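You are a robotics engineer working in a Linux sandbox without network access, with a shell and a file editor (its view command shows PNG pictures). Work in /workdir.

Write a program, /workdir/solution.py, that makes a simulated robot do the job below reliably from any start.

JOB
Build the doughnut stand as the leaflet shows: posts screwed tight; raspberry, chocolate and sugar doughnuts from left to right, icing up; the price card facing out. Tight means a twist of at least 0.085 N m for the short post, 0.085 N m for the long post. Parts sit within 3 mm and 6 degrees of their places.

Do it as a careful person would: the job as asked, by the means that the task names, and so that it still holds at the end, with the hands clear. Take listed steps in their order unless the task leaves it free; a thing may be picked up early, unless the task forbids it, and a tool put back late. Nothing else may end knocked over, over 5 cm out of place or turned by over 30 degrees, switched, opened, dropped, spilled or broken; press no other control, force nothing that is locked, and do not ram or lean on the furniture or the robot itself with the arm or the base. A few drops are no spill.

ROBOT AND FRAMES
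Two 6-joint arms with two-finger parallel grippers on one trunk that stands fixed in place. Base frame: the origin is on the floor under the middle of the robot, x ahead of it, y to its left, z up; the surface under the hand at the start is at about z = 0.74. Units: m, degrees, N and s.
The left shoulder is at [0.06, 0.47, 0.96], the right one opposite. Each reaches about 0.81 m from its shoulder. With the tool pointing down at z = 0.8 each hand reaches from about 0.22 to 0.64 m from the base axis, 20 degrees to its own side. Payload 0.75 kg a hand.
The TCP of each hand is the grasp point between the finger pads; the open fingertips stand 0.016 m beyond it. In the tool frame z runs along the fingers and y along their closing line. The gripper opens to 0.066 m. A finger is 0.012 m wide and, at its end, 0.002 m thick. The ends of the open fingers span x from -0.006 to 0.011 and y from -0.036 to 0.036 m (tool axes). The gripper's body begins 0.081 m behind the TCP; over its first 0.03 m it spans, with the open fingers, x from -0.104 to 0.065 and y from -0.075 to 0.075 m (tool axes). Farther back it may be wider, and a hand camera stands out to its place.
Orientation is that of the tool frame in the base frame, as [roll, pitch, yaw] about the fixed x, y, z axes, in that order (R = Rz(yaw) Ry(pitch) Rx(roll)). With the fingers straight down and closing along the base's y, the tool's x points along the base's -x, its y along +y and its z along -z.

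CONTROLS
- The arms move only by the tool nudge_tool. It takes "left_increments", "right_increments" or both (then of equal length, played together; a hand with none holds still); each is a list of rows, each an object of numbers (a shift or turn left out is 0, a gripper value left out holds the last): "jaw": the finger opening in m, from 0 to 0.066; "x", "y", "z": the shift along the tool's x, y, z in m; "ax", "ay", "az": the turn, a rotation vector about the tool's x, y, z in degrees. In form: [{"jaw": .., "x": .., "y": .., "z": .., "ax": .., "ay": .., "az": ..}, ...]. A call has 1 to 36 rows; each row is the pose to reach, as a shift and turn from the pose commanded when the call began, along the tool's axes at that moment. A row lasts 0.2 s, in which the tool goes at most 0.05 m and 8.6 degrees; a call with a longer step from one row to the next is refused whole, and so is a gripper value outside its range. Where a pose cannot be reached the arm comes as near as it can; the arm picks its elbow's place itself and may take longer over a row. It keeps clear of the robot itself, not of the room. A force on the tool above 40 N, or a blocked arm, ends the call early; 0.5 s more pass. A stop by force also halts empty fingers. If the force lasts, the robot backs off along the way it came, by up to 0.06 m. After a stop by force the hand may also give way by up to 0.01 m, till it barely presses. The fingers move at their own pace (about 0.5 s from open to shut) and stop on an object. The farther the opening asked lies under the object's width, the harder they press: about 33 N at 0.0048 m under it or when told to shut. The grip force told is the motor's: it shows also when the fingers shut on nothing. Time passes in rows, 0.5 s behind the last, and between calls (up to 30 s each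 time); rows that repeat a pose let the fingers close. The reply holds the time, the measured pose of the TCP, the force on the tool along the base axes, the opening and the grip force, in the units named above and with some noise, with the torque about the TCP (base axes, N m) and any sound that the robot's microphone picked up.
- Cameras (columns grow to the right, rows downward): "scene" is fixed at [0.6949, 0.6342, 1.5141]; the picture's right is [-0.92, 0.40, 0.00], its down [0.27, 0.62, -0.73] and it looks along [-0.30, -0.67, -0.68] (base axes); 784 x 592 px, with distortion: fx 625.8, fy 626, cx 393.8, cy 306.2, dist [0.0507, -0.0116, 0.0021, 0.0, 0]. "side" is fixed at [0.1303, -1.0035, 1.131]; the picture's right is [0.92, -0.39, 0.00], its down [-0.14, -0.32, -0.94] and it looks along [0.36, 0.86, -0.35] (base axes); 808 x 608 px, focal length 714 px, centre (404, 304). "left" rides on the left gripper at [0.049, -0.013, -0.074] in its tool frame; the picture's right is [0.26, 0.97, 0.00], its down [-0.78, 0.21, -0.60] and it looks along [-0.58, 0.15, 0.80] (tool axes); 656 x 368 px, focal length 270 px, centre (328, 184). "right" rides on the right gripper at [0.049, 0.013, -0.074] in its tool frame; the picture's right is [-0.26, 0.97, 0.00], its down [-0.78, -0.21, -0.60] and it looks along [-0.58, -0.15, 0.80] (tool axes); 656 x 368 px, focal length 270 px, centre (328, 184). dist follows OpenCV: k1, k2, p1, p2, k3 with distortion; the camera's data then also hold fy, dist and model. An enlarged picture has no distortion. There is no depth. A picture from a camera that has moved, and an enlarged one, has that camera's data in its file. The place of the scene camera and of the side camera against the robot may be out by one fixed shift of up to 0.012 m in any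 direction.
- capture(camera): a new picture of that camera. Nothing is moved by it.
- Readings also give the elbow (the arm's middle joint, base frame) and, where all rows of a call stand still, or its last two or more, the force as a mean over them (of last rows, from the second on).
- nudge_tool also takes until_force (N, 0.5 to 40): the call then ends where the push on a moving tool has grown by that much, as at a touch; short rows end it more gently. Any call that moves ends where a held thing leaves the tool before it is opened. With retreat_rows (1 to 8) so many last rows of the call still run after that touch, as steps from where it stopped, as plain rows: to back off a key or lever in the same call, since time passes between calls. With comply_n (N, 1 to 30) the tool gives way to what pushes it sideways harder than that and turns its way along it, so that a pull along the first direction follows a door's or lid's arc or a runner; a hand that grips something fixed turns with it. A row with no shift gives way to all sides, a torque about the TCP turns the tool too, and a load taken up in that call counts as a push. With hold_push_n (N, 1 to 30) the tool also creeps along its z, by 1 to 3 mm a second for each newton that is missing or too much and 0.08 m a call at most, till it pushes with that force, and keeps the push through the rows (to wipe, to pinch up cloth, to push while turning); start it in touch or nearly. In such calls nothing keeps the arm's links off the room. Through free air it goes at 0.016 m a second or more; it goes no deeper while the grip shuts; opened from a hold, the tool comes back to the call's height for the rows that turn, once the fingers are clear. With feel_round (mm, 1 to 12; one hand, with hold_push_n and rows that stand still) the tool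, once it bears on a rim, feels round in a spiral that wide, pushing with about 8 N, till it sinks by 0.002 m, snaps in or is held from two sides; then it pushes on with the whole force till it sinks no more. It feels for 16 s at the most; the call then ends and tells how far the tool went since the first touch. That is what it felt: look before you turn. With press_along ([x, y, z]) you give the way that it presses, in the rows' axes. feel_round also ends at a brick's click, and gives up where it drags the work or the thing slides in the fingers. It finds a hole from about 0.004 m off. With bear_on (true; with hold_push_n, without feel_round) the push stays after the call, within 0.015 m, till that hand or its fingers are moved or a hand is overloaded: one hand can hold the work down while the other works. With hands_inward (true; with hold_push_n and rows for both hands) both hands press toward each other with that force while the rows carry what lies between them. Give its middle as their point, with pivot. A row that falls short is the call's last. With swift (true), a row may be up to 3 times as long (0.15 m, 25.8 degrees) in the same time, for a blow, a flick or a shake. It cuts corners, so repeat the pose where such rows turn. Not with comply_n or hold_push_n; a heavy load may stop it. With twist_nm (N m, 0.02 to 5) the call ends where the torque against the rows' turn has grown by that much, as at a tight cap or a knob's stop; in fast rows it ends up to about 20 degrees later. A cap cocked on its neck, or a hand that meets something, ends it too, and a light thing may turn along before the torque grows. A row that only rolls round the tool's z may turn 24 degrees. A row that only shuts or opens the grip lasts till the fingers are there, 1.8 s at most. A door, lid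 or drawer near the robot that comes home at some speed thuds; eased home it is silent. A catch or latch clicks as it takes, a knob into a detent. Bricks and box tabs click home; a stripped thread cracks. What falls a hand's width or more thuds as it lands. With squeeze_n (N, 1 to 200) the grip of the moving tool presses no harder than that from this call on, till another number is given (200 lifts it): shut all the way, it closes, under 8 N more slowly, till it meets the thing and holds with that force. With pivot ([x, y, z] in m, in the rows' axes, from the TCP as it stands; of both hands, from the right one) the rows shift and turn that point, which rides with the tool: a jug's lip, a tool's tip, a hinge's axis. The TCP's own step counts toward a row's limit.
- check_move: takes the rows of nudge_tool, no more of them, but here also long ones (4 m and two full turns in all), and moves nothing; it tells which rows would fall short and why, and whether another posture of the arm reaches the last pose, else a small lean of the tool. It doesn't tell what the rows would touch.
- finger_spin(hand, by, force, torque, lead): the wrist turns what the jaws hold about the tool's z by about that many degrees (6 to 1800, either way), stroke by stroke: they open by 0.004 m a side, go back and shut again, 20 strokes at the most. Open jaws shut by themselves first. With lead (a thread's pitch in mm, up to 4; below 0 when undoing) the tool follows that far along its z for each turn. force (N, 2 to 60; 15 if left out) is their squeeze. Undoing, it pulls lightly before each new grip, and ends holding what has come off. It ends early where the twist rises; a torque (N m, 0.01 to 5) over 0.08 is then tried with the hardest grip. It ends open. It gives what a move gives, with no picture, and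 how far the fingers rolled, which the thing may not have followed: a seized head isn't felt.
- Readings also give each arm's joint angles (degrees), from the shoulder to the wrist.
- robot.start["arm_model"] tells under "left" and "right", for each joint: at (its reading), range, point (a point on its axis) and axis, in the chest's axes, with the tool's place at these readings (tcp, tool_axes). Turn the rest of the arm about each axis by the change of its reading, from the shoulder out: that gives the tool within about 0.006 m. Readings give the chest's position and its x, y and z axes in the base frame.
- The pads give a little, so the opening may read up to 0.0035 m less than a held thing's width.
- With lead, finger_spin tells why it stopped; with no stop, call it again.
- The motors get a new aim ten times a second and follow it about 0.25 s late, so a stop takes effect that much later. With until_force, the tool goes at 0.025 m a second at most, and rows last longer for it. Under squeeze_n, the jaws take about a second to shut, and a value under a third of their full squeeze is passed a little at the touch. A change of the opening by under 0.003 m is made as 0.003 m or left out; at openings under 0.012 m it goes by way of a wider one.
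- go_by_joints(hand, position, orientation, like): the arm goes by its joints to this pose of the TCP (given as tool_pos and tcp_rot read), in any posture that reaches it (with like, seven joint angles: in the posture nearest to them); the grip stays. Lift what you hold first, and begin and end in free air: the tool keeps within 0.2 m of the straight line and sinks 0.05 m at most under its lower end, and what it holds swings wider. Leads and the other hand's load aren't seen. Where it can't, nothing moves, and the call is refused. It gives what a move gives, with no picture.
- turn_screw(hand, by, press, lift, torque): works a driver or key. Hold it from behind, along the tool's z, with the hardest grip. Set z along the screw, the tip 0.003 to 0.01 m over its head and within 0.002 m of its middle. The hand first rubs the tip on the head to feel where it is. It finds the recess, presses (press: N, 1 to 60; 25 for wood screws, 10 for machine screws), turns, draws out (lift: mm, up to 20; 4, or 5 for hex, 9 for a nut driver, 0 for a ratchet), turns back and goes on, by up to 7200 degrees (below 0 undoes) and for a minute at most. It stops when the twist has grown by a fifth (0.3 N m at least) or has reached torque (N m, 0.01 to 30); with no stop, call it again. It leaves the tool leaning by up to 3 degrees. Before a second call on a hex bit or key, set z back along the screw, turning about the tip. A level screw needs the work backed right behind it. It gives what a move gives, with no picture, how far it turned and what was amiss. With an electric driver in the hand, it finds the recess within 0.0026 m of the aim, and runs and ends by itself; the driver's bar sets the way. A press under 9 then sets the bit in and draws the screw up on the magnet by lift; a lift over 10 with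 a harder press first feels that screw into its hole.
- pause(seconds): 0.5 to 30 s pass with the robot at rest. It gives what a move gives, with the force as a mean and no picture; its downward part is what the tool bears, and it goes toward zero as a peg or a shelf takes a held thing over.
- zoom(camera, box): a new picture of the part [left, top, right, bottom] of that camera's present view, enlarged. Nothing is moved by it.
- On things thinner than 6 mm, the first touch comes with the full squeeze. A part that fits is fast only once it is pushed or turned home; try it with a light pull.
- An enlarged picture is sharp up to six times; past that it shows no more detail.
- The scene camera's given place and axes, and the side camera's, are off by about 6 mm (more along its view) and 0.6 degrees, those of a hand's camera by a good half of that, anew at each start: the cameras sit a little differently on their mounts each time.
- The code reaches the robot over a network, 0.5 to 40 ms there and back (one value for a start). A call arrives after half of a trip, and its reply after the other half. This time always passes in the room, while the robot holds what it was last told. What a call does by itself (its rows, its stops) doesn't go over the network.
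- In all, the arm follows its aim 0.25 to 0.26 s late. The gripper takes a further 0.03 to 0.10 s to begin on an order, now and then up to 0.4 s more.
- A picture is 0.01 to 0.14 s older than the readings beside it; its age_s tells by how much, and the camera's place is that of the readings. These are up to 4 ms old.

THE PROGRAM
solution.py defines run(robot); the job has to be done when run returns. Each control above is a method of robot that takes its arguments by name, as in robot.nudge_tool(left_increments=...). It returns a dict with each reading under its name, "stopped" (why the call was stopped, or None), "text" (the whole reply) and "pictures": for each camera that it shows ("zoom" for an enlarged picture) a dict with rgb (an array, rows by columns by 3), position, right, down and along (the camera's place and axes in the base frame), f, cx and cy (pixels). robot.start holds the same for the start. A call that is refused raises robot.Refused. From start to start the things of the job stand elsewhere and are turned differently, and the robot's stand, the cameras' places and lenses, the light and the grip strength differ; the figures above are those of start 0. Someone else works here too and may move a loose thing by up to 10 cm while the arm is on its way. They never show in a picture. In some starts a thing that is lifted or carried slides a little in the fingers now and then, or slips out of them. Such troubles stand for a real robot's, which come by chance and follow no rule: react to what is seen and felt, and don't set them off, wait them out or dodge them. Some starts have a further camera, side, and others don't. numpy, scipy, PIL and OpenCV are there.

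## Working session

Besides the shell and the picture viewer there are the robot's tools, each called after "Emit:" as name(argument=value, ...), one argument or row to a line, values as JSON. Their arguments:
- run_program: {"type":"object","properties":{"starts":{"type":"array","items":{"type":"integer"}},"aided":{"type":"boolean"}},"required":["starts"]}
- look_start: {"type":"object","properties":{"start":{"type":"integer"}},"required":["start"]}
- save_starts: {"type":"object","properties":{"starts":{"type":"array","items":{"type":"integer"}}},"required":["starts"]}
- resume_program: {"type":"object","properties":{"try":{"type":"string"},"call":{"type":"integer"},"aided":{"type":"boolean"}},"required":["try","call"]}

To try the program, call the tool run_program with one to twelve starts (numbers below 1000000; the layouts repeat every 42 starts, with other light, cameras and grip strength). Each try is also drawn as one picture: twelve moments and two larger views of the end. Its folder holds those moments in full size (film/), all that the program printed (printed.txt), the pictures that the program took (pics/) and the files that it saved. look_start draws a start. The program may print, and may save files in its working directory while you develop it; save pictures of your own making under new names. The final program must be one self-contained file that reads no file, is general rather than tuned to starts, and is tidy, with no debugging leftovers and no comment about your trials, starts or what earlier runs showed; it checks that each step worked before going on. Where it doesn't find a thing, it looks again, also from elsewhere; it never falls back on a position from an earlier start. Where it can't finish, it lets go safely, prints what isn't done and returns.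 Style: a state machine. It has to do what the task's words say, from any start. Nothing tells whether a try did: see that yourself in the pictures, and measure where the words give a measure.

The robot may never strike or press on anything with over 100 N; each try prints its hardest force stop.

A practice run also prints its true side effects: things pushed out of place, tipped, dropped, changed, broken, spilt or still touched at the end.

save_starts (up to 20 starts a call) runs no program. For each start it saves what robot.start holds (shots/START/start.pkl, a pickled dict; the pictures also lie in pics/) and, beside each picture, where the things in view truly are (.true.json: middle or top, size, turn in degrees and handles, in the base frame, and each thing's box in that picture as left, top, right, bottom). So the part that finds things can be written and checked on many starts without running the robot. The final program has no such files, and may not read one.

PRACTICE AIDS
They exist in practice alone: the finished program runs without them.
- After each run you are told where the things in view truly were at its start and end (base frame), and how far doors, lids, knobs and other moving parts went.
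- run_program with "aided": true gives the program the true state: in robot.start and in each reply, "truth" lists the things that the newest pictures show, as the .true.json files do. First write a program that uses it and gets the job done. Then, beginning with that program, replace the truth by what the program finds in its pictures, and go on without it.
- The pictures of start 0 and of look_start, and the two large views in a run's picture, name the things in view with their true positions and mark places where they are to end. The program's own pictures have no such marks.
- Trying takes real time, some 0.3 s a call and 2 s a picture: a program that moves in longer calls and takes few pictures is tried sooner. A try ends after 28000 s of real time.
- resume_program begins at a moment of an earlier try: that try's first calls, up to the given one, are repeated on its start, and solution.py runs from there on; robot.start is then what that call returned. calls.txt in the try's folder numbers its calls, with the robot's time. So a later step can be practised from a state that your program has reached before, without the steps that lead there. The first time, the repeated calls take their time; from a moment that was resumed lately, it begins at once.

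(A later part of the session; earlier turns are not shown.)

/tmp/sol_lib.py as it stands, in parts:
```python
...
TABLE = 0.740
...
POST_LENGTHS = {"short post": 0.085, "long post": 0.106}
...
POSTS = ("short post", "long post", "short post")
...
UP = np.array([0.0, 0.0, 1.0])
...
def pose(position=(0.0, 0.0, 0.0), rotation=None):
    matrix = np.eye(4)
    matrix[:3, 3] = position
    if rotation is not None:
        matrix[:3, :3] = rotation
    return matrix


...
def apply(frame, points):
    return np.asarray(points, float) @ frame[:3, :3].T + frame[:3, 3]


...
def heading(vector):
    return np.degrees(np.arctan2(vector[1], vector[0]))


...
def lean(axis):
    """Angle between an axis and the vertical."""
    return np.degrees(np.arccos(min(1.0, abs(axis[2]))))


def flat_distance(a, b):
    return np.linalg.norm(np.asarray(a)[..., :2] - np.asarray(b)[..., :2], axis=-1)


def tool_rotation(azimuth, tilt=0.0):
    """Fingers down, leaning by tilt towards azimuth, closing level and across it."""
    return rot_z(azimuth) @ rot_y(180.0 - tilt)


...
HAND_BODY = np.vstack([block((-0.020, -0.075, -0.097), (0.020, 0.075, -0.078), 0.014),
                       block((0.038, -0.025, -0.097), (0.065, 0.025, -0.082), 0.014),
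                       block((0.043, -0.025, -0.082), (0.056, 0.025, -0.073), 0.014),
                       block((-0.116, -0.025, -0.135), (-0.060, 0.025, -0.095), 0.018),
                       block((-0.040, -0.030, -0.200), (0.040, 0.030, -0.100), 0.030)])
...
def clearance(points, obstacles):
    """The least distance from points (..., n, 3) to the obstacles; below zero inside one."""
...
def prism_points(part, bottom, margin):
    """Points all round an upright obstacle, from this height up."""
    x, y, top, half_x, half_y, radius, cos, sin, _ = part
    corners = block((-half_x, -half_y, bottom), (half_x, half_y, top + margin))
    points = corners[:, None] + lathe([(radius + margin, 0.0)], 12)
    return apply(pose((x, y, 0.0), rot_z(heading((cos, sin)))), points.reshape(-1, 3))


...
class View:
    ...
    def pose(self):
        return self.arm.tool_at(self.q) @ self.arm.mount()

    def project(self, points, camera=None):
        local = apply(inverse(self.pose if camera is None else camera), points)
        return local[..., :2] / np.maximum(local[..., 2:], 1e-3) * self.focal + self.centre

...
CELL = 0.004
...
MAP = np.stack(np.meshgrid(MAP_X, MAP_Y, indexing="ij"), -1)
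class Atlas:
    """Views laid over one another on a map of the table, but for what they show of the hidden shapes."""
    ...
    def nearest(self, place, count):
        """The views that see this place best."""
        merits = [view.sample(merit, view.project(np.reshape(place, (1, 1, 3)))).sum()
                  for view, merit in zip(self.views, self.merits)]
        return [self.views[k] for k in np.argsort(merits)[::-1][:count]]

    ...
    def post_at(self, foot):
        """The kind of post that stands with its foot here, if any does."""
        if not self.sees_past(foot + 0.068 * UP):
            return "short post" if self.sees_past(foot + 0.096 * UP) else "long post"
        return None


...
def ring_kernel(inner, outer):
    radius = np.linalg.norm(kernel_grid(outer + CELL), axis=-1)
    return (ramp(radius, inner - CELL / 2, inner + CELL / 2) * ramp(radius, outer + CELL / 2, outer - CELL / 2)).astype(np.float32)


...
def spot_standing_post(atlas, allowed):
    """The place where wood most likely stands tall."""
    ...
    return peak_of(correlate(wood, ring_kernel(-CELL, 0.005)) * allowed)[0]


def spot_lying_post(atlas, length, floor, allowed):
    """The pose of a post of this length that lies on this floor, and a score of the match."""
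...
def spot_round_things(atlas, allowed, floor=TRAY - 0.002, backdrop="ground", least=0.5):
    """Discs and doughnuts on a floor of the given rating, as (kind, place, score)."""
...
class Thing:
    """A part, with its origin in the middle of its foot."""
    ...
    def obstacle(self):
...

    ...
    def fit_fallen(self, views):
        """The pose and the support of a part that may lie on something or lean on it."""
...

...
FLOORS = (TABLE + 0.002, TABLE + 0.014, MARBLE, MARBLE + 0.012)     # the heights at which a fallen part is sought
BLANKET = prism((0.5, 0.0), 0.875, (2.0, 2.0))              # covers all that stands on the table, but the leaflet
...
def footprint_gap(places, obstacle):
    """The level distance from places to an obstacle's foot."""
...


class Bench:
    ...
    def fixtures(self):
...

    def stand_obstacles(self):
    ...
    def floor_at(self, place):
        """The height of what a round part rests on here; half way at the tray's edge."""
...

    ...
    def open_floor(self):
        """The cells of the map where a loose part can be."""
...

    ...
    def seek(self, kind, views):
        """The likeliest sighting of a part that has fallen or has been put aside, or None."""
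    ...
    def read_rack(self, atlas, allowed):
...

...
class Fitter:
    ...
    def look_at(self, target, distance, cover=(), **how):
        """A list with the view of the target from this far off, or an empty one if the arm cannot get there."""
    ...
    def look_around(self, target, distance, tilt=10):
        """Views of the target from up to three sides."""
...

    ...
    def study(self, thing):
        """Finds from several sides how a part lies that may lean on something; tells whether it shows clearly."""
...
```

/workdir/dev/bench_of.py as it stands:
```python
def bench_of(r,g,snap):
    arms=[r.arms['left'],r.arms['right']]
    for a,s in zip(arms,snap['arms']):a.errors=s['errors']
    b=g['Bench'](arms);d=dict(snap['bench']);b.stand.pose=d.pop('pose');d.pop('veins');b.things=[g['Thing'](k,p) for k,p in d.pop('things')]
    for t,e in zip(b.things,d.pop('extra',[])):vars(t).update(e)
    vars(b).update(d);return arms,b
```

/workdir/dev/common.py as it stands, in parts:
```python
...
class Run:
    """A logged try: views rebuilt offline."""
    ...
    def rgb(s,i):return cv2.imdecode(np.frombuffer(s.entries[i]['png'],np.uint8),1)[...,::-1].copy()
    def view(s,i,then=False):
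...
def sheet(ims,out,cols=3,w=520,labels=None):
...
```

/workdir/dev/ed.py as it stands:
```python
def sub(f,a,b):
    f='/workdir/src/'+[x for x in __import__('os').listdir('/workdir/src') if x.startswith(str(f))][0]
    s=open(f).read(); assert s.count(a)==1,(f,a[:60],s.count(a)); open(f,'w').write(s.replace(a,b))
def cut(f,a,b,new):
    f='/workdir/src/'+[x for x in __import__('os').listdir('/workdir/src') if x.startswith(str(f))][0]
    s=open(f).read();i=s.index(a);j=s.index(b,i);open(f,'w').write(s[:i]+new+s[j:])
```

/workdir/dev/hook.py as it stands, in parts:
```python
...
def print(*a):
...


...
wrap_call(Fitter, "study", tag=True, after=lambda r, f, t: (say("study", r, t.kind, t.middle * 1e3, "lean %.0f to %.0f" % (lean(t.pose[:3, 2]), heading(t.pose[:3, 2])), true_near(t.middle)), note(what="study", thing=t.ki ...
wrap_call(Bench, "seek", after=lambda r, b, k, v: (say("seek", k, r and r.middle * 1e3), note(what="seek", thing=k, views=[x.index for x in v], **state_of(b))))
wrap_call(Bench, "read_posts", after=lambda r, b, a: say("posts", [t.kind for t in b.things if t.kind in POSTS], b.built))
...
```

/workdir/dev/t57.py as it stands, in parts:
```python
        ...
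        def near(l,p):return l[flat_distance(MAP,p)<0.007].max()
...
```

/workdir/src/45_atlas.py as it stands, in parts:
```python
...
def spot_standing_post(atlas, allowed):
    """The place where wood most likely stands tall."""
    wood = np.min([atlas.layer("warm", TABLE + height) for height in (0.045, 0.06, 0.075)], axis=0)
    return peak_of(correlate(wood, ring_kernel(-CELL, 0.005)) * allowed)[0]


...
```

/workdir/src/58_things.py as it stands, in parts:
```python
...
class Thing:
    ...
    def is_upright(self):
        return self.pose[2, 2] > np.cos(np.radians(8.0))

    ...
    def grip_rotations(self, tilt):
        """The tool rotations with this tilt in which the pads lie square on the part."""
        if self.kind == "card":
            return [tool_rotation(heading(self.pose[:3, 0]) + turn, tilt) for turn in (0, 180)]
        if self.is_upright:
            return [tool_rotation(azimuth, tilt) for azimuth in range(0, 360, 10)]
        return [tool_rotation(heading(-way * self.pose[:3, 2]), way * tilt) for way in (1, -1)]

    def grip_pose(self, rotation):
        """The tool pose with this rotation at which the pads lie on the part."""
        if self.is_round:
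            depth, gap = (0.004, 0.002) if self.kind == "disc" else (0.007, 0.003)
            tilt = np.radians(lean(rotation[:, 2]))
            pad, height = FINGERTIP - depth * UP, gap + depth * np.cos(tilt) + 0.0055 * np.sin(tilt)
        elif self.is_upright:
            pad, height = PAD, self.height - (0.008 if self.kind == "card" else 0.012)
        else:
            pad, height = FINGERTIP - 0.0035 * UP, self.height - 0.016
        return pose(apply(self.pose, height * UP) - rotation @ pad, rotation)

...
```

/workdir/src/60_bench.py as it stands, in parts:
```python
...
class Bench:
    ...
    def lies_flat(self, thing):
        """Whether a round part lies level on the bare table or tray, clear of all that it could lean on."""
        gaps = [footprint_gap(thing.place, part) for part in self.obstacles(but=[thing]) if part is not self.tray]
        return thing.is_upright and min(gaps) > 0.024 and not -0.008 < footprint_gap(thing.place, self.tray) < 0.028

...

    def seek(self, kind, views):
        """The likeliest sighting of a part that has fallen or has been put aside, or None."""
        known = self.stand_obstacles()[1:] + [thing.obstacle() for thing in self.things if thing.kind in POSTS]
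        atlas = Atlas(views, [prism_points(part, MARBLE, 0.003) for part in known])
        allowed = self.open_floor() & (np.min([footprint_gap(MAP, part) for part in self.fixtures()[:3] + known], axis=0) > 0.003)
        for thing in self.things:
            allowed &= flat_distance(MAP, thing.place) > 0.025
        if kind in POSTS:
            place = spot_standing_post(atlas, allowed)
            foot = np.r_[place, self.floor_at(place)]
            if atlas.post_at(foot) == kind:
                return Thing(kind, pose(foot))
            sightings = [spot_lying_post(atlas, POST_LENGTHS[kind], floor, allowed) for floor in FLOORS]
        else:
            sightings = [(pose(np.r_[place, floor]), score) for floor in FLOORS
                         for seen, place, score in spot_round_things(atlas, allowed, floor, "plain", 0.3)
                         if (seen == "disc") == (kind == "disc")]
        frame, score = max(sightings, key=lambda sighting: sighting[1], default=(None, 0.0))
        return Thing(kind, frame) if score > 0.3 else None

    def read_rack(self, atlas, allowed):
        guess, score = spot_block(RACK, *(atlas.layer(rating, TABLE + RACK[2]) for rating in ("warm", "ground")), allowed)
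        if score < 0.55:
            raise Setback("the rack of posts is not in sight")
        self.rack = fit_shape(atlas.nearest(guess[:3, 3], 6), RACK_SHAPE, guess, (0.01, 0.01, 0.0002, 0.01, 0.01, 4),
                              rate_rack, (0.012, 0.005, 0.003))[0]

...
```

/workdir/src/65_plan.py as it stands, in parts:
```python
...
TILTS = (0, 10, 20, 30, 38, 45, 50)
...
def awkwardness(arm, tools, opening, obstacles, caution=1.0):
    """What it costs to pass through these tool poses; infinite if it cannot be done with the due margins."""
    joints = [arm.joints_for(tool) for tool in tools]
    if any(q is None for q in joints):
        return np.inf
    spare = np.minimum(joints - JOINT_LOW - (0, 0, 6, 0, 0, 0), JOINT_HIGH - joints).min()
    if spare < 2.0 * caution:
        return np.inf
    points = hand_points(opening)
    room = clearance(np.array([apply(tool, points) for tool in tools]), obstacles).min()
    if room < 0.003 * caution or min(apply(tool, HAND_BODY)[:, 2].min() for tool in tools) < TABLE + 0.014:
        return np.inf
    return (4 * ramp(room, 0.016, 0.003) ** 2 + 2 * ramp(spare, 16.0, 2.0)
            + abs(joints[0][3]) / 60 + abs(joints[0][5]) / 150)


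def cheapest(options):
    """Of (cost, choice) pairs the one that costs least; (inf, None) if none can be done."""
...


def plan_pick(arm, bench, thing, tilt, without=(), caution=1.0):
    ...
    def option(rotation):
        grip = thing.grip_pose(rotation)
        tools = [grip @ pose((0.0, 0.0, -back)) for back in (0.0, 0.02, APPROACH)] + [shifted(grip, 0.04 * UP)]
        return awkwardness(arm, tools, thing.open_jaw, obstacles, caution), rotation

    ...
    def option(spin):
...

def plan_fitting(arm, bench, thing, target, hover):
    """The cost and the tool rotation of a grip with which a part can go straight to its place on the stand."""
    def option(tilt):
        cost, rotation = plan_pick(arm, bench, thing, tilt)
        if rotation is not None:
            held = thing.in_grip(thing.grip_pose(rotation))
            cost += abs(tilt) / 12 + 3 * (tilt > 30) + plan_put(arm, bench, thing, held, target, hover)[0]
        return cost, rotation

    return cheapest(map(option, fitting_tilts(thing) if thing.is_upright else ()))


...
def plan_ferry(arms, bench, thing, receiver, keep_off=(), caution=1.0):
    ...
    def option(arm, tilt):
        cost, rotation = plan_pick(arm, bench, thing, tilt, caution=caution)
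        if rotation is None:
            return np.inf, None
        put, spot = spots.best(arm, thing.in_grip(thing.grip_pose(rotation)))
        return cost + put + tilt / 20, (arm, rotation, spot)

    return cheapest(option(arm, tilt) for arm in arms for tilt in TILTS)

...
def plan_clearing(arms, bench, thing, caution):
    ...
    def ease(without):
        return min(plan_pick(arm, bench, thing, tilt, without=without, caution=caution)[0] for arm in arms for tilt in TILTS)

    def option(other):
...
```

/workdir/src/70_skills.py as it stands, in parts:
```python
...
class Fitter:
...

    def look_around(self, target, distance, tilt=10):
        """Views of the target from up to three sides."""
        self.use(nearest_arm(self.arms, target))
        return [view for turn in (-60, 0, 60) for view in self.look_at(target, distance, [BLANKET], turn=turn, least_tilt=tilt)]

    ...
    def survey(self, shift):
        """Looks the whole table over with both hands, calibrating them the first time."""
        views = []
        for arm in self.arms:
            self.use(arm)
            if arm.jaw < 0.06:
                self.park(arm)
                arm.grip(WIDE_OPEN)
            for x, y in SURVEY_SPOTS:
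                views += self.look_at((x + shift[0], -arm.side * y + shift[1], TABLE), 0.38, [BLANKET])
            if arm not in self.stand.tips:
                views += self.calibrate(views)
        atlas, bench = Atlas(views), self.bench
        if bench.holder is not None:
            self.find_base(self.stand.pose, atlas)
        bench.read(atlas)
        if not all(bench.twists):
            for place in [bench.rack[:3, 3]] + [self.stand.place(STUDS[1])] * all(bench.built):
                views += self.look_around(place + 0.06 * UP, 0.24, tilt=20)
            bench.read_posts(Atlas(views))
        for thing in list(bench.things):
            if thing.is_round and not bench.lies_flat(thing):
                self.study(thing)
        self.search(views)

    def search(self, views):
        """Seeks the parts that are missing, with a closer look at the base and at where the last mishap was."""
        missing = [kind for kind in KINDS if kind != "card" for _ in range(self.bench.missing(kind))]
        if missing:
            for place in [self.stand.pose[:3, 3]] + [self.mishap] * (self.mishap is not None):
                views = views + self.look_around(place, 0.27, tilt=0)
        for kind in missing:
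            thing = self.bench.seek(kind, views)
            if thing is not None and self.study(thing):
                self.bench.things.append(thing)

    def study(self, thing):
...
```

```bash
cd /workdir/dev; cat > e.py <<'E'
from ed import *
sub(70,'''    def look_around(self, target, distance, tilt=10):''','''    def look_around(self, target, distance, cover=(), tilt=10):''')
sub(70,"self.look_at(target, distance, [BLANKET], turn=turn, least_tilt=tilt)]","self.look_at(target, distance, cover, turn=turn, least_tilt=tilt)]")
sub(70,"0.06 * UP, 0.24, tilt=20)","0.06 * UP, 0.24, [BLANKET], tilt=20)")
sub(70,"self.look_around(place, 0.27, tilt=0)","self.look_around(place, 0.27, [BLANKET], tilt=0)")
sub(58,"np.cos(np.radians(8.0))","np.cos(np.radians(15.0))")
sub(58,'''        if self.is_upright:
            return [tool_rotation(azimuth, tilt) for azimuth in range(0, 360, 10)]
        return [tool_rotation(heading(-way * self.pose[:3, 2]), way * tilt) for way in (1, -1)]
''','''        slant = np.eye(3) if self.is_upright else self.pose[:3, :3]
        return [slant @ tool_rotation(azimuth, tilt) for azimuth in range(0, 360, 10)]
''')
sub(58,'"""The tool rotations with this tilt in which the pads lie square on the part."""','"""The tool rotations with this tilt against the part\'s axis in which the pads lie square on it."""')
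sub(58,"            tilt = np.radians(lean(rotation[:, 2]))","            tilt = np.radians(lean(rotation[:, 2] @ self.pose[:3, :3]))")
sub(65,'''    room = clearance(np.array([apply(tool, points) for tool in tools]), obstacles).min()
    if room < 0.003 * caution or min(apply(tool, HAND_BODY)[:, 2].min() for tool in tools) < TABLE + 0.014:
        return np.inf''','''    placed = np.array([apply(tool, points) for tool in tools])
    room = clearance(placed, obstacles).min()
    if room < 0.003 * caution or placed[..., 2].min() < TABLE - 0.001 or placed[:, :len(HAND_BODY), 2].min() < TABLE + 0.014:
        return np.inf''')
sub(65,"        return awkwardness(arm, tools, thing.open_jaw, obstacles, caution), rotation","        return awkwardness(arm, tools, thing.open_jaw, obstacles, caution) + 4 * abs(rotation[2, 1]), rotation")
sub(65,'''        return cost + put + tilt / 20, (arm, rotation, spot)

    return cheapest(option(arm, tilt) for arm in arms for tilt in TILTS)''','''        return cost + put + abs(tilt) / 20, (arm, rotation, spot)

    return cheapest(option(arm, tilt) for arm in arms for tilt in ferry_tilts(thing))''')
sub(65,"def plan_fitting(",'''def ferry_tilts(thing):
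    """The tilts of the hand against a part with which it can be set down upright."""
    return TILTS if thing.is_upright else TILTS + (-15, -30) if thing.is_round else (45, 55, 65, 75, -45, -55, -65)


def plan_fitting(''')
sub(65,"caution=caution)[0] for arm in arms for tilt in TILTS)","caution=caution)[0]\n                   for arm in arms for tilt in ferry_tilts(thing))")
sub(60,"        return thing.is_upright and min(gaps) > 0.024 and not","        return thing.pose[2, 2] > 0.998 and min(gaps) > 0.024 and not")
E
python3 e.py; cd ..; for s in 20 30 31; do echo "== $s"; grep -v "veins\|   fit\|held \|== call\|press\|picked\|find_base\|roll\| at \|survey\|study False [rs][au]\|bench\|play" runs/038_start$s/trace.txt | cut -c1-190 | awk '/DROP|left the tool/{f=1} f&&n++<'$([ $s = 20 ] && echo 60 || echo 26) | tail -26; done
```

```text
== 20
756s c495 v178 seek disc [392.   52.  784.5]
756s c495 v178 study False disc [392.   52.  784.5] lean 0 to 0 {'name': 'slate disc', 'centre': [0.392, 0.048, 0.787], 'size': [0.058, 0.058, 0.009], 'yaw': -140.0, 'tilt': 31, 'foot_top_z'
756s c495 v178 ferry
770s c498 v179 pick right disc [616. -32. 740.] tilt 38 az 40
780s c507 v181 DROP disc [615.6 -36.7 774.8]
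784s c510 v181 PRINT Setback in DISCS: dropped on purpose
863s c561 v203 posts ['long post', 'short post', 'short post'] [['disc'], [], []]
888s c572 v208 seek disc [392.   52.  784.5]
896s c573 v208 study False disc [392.   52.  784.5] lean 0 to 0 {'name': 'slate disc', 'centre': [0.392, 0.048, 0.787], 'size': [0.058, 0.058, 0.009], 'yaw': -140.0, 'tilt': 31, 'foot_top_z'
896s c573 v208 ferry
903s c575 v209 pick right disc [616. -32. 740.] tilt 38 az 40
912s c584 v212 set_down [516.  56. 740.]
921s c590 v212 pick left disc [516.1  55.9 740. ] tilt 10 az -40
942s c601 v215 fit_disc 1
1101s c778 v225 PRINT Setback in DISCS: the disc does not go on to its stud
1110s c782 v226 fit_disc 1
1272s c963 v236 PRINT Setback in DISCS: the disc does not go on to its stud
1280s c967 v237 put_aside
1280s c967 v237 set_down [512. 132. 740.]
1290s c973 v237 pick left disc [512.6 129.5 740. ] tilt 0 az -30
1300s c982 v240 fit_disc 1
1305s c986 v241 DROP disc [393.5  42.9 806.4]
1308s c989 v241 PRINT Setback in DISCS: dropped on purpose
1382s c1039 v263 posts ['long post', 'short post', 'short post'] [['disc'], [], []]
1405s c1051 v269 seek disc [432.   44.  772.5]
1405s c1051 v269 study False disc [432.   44.  772.5] lean 0 to 0 {'name': 'slate disc', 'centre': [0.431, 0.042, 0.772], 'size': [0.058, 0.058, 0.009], 'yaw': -137.0, 'tilt': 0, 'foot_top_z
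== 30
360s c202 v52 DROP disc [280.2 -82.3 773.4]
364s c205 v52 PRINT Setback in DISCS: dropped on purpose
444s c256 v74 posts ['long post', 'short post', 'short post'] [[], [], []]
449s c257 v74 pick right disc [276. -84. 740.] tilt 0 az 60
463s c267 v77 fit_disc 0
482s c286 v78 pick left disc [448. 276. 740.] tilt 0 az -30
500s c297 v81 fit_disc 1
524s c320 v82 pick left disc [412. 472. 740.] tilt 0 az -0
538s c332 v85 fit_disc 2
555s c347 v86 pick left long post [576.6 269.5 747.1] tilt 0 az -20
571s c360 v90 stand_post 1
639s c431 v94 tighten 1
751s c509 v95 pick left short post [555.9 213.2 747.1] tilt 20 az -30
769s c521 v99 stand_post 0
772s c522 v99 DROP short post [479.2  12.7 940. ]
776s c525 v99 PRINT Setback in POSTS: dropped on purpose
869s c583 v124 posts ['short post'] [['disc'], ['disc', 'long post'], ['disc']]
904s c597 v130 seek short post [480.   12.  810.5]
922s c604 v133 study True short post [480.6  12.1 810.5] lean 0 to 0 {'name': 'short post', 'centre': [0.482, 0.015, 0.81], 'size': [0.014, 0.014, 0.085], 'yaw': -126.0, 'tilt': 0, 'foot_top
922s c604 v133 ferry
928s c606 v134 pick left short post [480.6  12.1 768. ] tilt 20 az -50
944s c619 v138 set_down [424. 200. 740.]
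954s c625 v138 pick left short post [424.5 199.1 740. ] tilt 20 az -40
968s c636 v142 stand_post 0
970s c637 v142 DROP short post [452.2  49.  907. ]
974s c640 v142 PRINT Setback in POSTS: dropped on purpose
== 31
657s c457 v77 DROP short post [462.5 173.  876.4]
661s c460 v77 PRINT Setback in POSTS: dropped on purpose
751s c518 v102 posts ['short post'] [['disc'], ['disc', 'long post'], ['disc']]
775s c530 v108 seek short post [ 288. -360.  749.]
782s c531 v108 study False short post [ 288. -360.  749.] lean 90 to -120 {'name': 'mini chocolate doughnut', 'centre': [0.298, -0.356, 0.756], 'size': [0.056, 0.053, 0.021], 'yaw': -29.0, '
782s c531 v108 pick left short post [546.3 217.3 746.9] tilt 0 az -20
800s c545 v112 stand_post 0
806s c551 v113 DROP short post [363.6 103.  867.6]
810s c554 v113 PRINT Setback in POSTS: dropped on purpose
900s c612 v138 posts [] [['disc', 'short post'], ['disc', 'long post'], ['disc']]
923s c624 v144 seek short post [512.  256.  782.5]
923s c624 v144 study False short post [512.  256.  782.5] lean 0 to 0 {'name': 'short post', 'centre': [0.453, 0.17, 0.782], 'size': [0.014, 0.014, 0.085], 'yaw': -104.0, 'tilt': 0, 'foot_to
923s c624 v144 tighten 0
1051s c707 v145 PRINT Setback in POSTS: no short post is in sight
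1141s c764 v170 posts [] [['disc', 'short post'], ['disc', 'long post'], ['disc']]
1164s c776 v176 seek short post [464.  172.  782.5]
1164s c776 v176 study False short post [464.  172.  782.5] lean 0 to 0 {'name': 'short post', 'centre': [0.453, 0.17, 0.782], 'size': [0.014, 0.014, 0.085], 'yaw': -104.0, 'tilt': 0, 'foot_t
1164s c776 v176 PRINT Setback in POSTS: no short post is in sight
1251s c831 v201 posts [] [['disc', 'short post'], ['disc', 'long post'], ['disc']]
1274s c843 v207 seek short post [512.  276.  782.5]
1274s c843 v207 study False short post [512.  276.  782.5] lean 0 to 0 {'name': 'short post', 'centre': [0.453, 0.17, 0.782], 'size': [0.014, 0.014, 0.085], 'yaw': -104.0, 'tilt': 0, 'foot_t
1274s c843 v207 PRINT Setback in POSTS: no short post is in sight
1361s c898 v232 posts [] [['disc', 'short post'], ['disc', 'long post'], ['disc']]
1384s c910 v238 seek short post [512.  236.  782.5]
1384s c910 v238 study False short post [512.  236.  782.5] lean 0 to 0 {'name': 'short post', 'centre': [0.453, 0.17, 0.782], 'size': [0.014, 0.014, 0.085], 'yaw': -104.0, 'tilt': 0, 'foot_t
1384s c910 v238 PRINT Setback in POSTS: no short post is in sight
```

```bash
cd /workdir/dev; cat > e.py <<'E'
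from ed import *
cut(60,"    def seek(self, kind, views):","    def read_rack(self",'''    def seek(self, kind, views):
        """The likeliest sightings of a part that has fallen or has been put aside."""
        tall = self.stand_obstacles()[1:] + [thing.obstacle() for thing in self.things if thing.kind in POSTS]
        known = tall + self.fixtures()[1:3]
        atlas = Atlas(views, [prism_points(part, self.floor_at(part[:2]), 0.003) for part in known])
        allowed = self.open_floor() & (np.min([footprint_gap(MAP, part) for part in known], axis=0) > 0.003)
        for thing in self.things:
            allowed &= flat_distance(MAP, thing.place) > (0.035 if kind in POSTS else 0.025)
        if kind in POSTS:
            place, score = spot_standing_post(atlas, allowed)
            foot = np.r_[place, self.floor_at(place)]
            sightings = [(pose(foot), score * (atlas.post_at(foot) == kind))]
            sightings += [spot_lying_post(atlas, POST_LENGTHS[kind], floor, allowed) for floor in FLOORS]
        else:
            sightings = [(pose(np.r_[place, floor]), score) for floor in FLOORS
                         for seen, place, score in spot_round_things(atlas, allowed, floor, "plain", 0.3)
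                         if (seen == "disc") == (kind == "disc")]
        return [Thing(kind, frame) for frame, score in sorted(sightings, key=lambda sighting: -sighting[1])[:3] if score > 0.3]

''')
sub(45,'''    """The place where wood most likely stands tall."""''','''    """The place where wood most likely stands tall, and a score of the match."""''')
sub(45,"ring_kernel(-CELL, 0.005)) * allowed)[0]","ring_kernel(-CELL, 0.005)) * allowed)")
sub(70,'''            thing = self.bench.seek(kind, views)
            if thing is not None and self.study(thing):
                self.bench.things.append(thing)
''','''            for thing in self.bench.seek(kind, views):
                if self.study(thing):
                    self.bench.things.append(thing)
                    break
''')
E
python3 e.py; sed -i 's/say("seek", k, r and r.middle \* 1e3)/say("seek", k, [t.middle * 1e3 for t in r])/' hook.py; sed -i "s/    vars(b).update(d);return arms,b/    [d.pop(k,0) for k in('racked','card_in_holder')];vars(b).update(d);return arms,b/" bench_of.py
cat > t60.py <<'E'
from t52 import *
ims=[];lab=[]
def bench_at(r,n):
    d={k:v for k,v in n.items() if k not in('kind','view','what','thing','views')}
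    return bench_of(r,globals(),dict(bench=d,arms=[dict(errors=a.errors) for a in r.arms.values()]))
for name,ks in(('038_start31',(0,1,2)),('038_start30',(1,2,3)),('038_start20',(0,1,-1,-2))):
    r=Run(name,globals());N=[n for n in r.notes if n['what']=='seek']
    for k in ks:
        n=N[k];arms,b=bench_at(r,n);vs=[r.view(i) for i in n['views']]
        c=b.seek(n['thing'],vs);print(name,k,n['thing'],[(t.middle*1e3,round(lean(t.pose[:3,2])),round(heading(t.pose[:3,2]))) for t in c])
        if c:
            t=c[0];near=Atlas(vs).nearest(t.middle,3);f,s=t.fit_fallen(near);print('    fit',apply(f,t.height/2*UP)*1e3,round(lean(f[:3,2])),round(heading(f[:3,2])),round(s,2))
            im=near[0].rgb.copy()
            for q in near[0].project(apply(f,t.shape))[::3]:cv2.circle(im,tuple(np.rint(q).astype(int)),1,(255,0,0),-1)
            if k in(0,1,-1):ims.append(im);lab.append(name+str(k))
sheet(ims,'a.png',3,520,lab)
E
python3 t60.py
```

```text
038_start31 0 short post [(array([464. , 172. , 782.5]), 0, 0), (array([ 724., -292.,  787.]), 90, -84), (array([ 732., -292.,  775.]), 90, -84)]
    fit [461.92 173.89 784.49] 1 -3 0.86
038_start31 1 short post [(array([464. , 172. , 782.5]), 0, 0), (array([ 720., -288.,  787.]), 90, -96), (array([ 760., -468.,  749.]), 90, -168)]
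    fit [462.19 173.57 783.78] 0 -59 0.98
038_start31 2 short post [(array([464. , 172. , 782.5]), 0, 0), (array([ 720., -288.,  787.]), 90, -96), (array([ 732., -284.,  775.]), 90, -96)]
    fit [461.85 173.67 783.69] 0 109 0.82
038_start30 1 short post [(array([484.,  76., 749.]), 90, 44), (array([716. , 124. , 782.5]), 0, 0), (array([476.,  76., 761.]), 90, 48)]
    fit [487.11  79.42 744.4 ] 87 45 0.96
038_start30 2 short post [(array([716. , 124. , 782.5]), 0, 0), (array([484.,  76., 749.]), 90, 44), (array([480.,  80., 761.]), 90, 48)]
    fit [716.49 127.35 774.8 ] 9 -35 0.24
038_start30 3 short post [(array([484.,  76., 749.]), 90, 44), (array([712. , 124. , 782.5]), 0, 0), (array([476.,  76., 761.]), 90, 48)]
    fit [485.8   79.82 748.1 ] 89 45 1.0
038_start20 0 disc [(array([392. ,  52. , 784.5]), 0, 0), (array([396. ,  52. , 772.5]), 0, 0), (array([400. ,  48. , 758.5]), 0, 0)]
    fit [391.24  48.15 785.14] 30 129 1.0
038_start20 1 disc [(array([392. ,  52. , 784.5]), 0, 0), (array([396. ,  52. , 772.5]), 0, 0), (array([396. ,  52. , 758.5]), 0, 0)]
    fit [391.1   48.09 785.8 ] 29 130 1.0
038_start20 -1 disc [(array([432. ,  44. , 772.5]), 0, 0), (array([440. ,  40. , 758.5]), 0, 0), (array([428. ,  44. , 784.5]), 0, 0)]
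    fit [429.83  42.77 771.12] 3 144 0.88
038_start20 -2 disc [(array([432. ,  44. , 772.5]), 0, 0), (array([440. ,  40. , 758.5]), 0, 0), (array([428. ,  44. , 784.5]), 0, 0)]
    fit [429.83  42.77 771.12] 3 144 0.88
```

View /workdir/out/a.png

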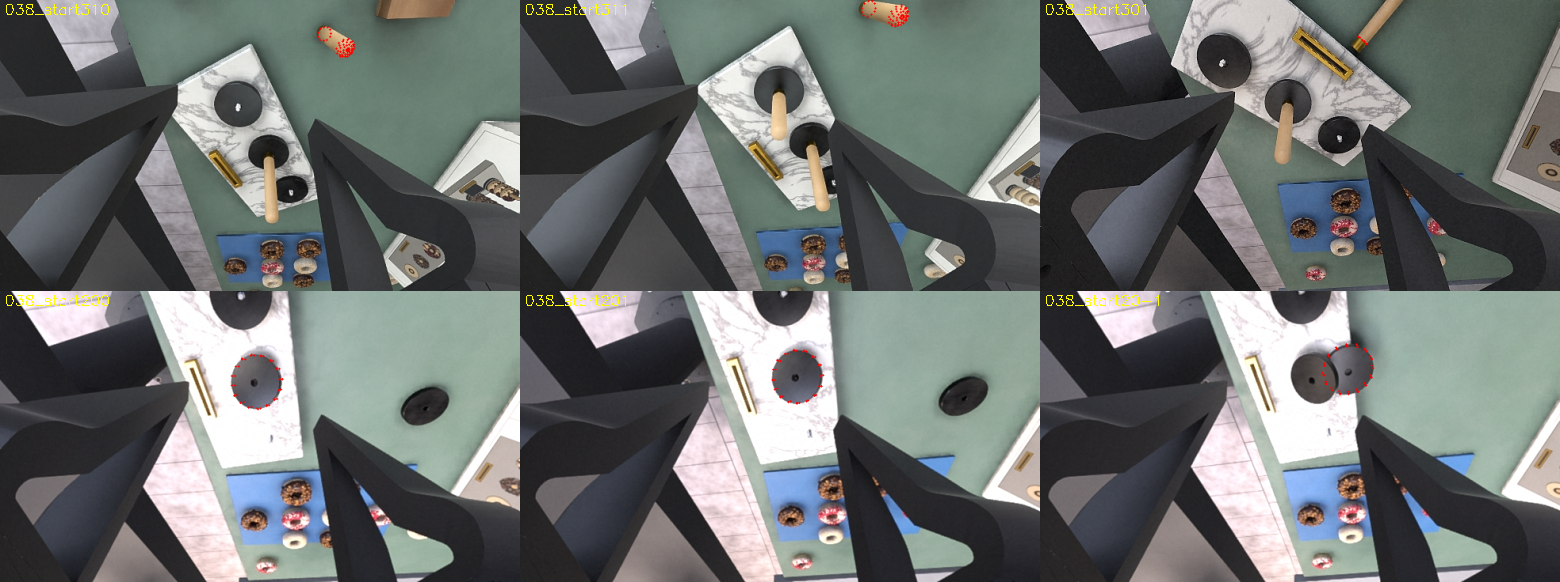

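```bash
cd /workdir && wc -l src/* && cat dev/x_drop.py && cat dev/build.py && ls runs | tail -12
```

```text
    40 src/10_head.py
    79 src/20_geom.py
   270 src/30_arm.py
    96 src/35_room.py
   195 src/40_view.py
   186 src/45_atlas.py
   126 src/50_stand.py
    98 src/55_calib.py
   179 src/58_things.py
   154 src/60_bench.py
   358 src/65_plan.py
   544 src/70_skills.py
   219 src/80_machine.py
  2544 total

# ================= dev: lets things fall
MOST_SETBACKS = 22
DROP = dict(rows=None, rng=None, left=7, odds={"disc": 0.4, "short post": 0.45, "long post": 0.45, "card": 0.0}, ring=0.16)
_hold, _send = Fitter.hold, Arm.send
def hold(self, thing, held):
    if DROP["rng"] is None: DROP["rng"] = np.random.default_rng(int(abs(self.arms[0].errors.sum()) * 1e6))
    if thing is None: DROP["rows"] = None
    elif self.thing is None and DROP["left"] > 0 and DROP["rng"].random() < DROP["odds"].get(thing.kind, DROP["ring"]):
        DROP["rows"], DROP["kind"] = int(DROP["rng"].integers(3, 30)), thing.kind
    _hold(self, thing, held)
def send(self, commands, **options):
    if DROP["rows"] is None or self.load is None or options: return _send(self, commands, **options)
    n = DROP["rows"]
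    if len(commands) <= n:
        DROP["rows"] -= len(commands); return _send(self, commands)
    DROP["rows"] = None; DROP["left"] -= 1
    if n: _send(self, commands[:n])
    self.jaw = min(WIDE_OPEN, self.opening + 0.008)
    say("DROP", DROP["kind"], self.tool[:3, 3] * 1e3)
    _send(self, (list(commands[n:]) + list(commands[-1:]) * 3)[:3])
    self.robot.pause(seconds=1.0)
    self.grip(0.0 if self.tool[2, 3] > 0.80 and self.opening > 0.05 and False else self.jaw)
    self.opening = 0.0; self.command = None; DROP["fell"] = True
    raise Setback("dropped on purpose")
Fitter.hold, Arm.send = hold, send
_isg = Fitter.is_gripping
Fitter.is_gripping = lambda f, t: False if DROP.pop("fell", False) else _isg(f, t)
import sys;sys.path.insert(0,'/workdir/dev')
from common import source
s=source()
if len(sys.argv)>1:
    s+=open('/workdir/dev/hook.py').read()+''.join(open(f'/workdir/dev/{a}.py').read() for a in sys.argv[1:])
else: s=s.rstrip()+'\n'
compile(s,'solution.py','exec');open('/workdir/solution.py','w').write(s);print(len(s.splitlines()),'lines')
037_start19
037_start2
037_start23
037_start27
038_start13
038_start14
038_start20
038_start27
038_start28
038_start30
038_start31
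038_start5
```

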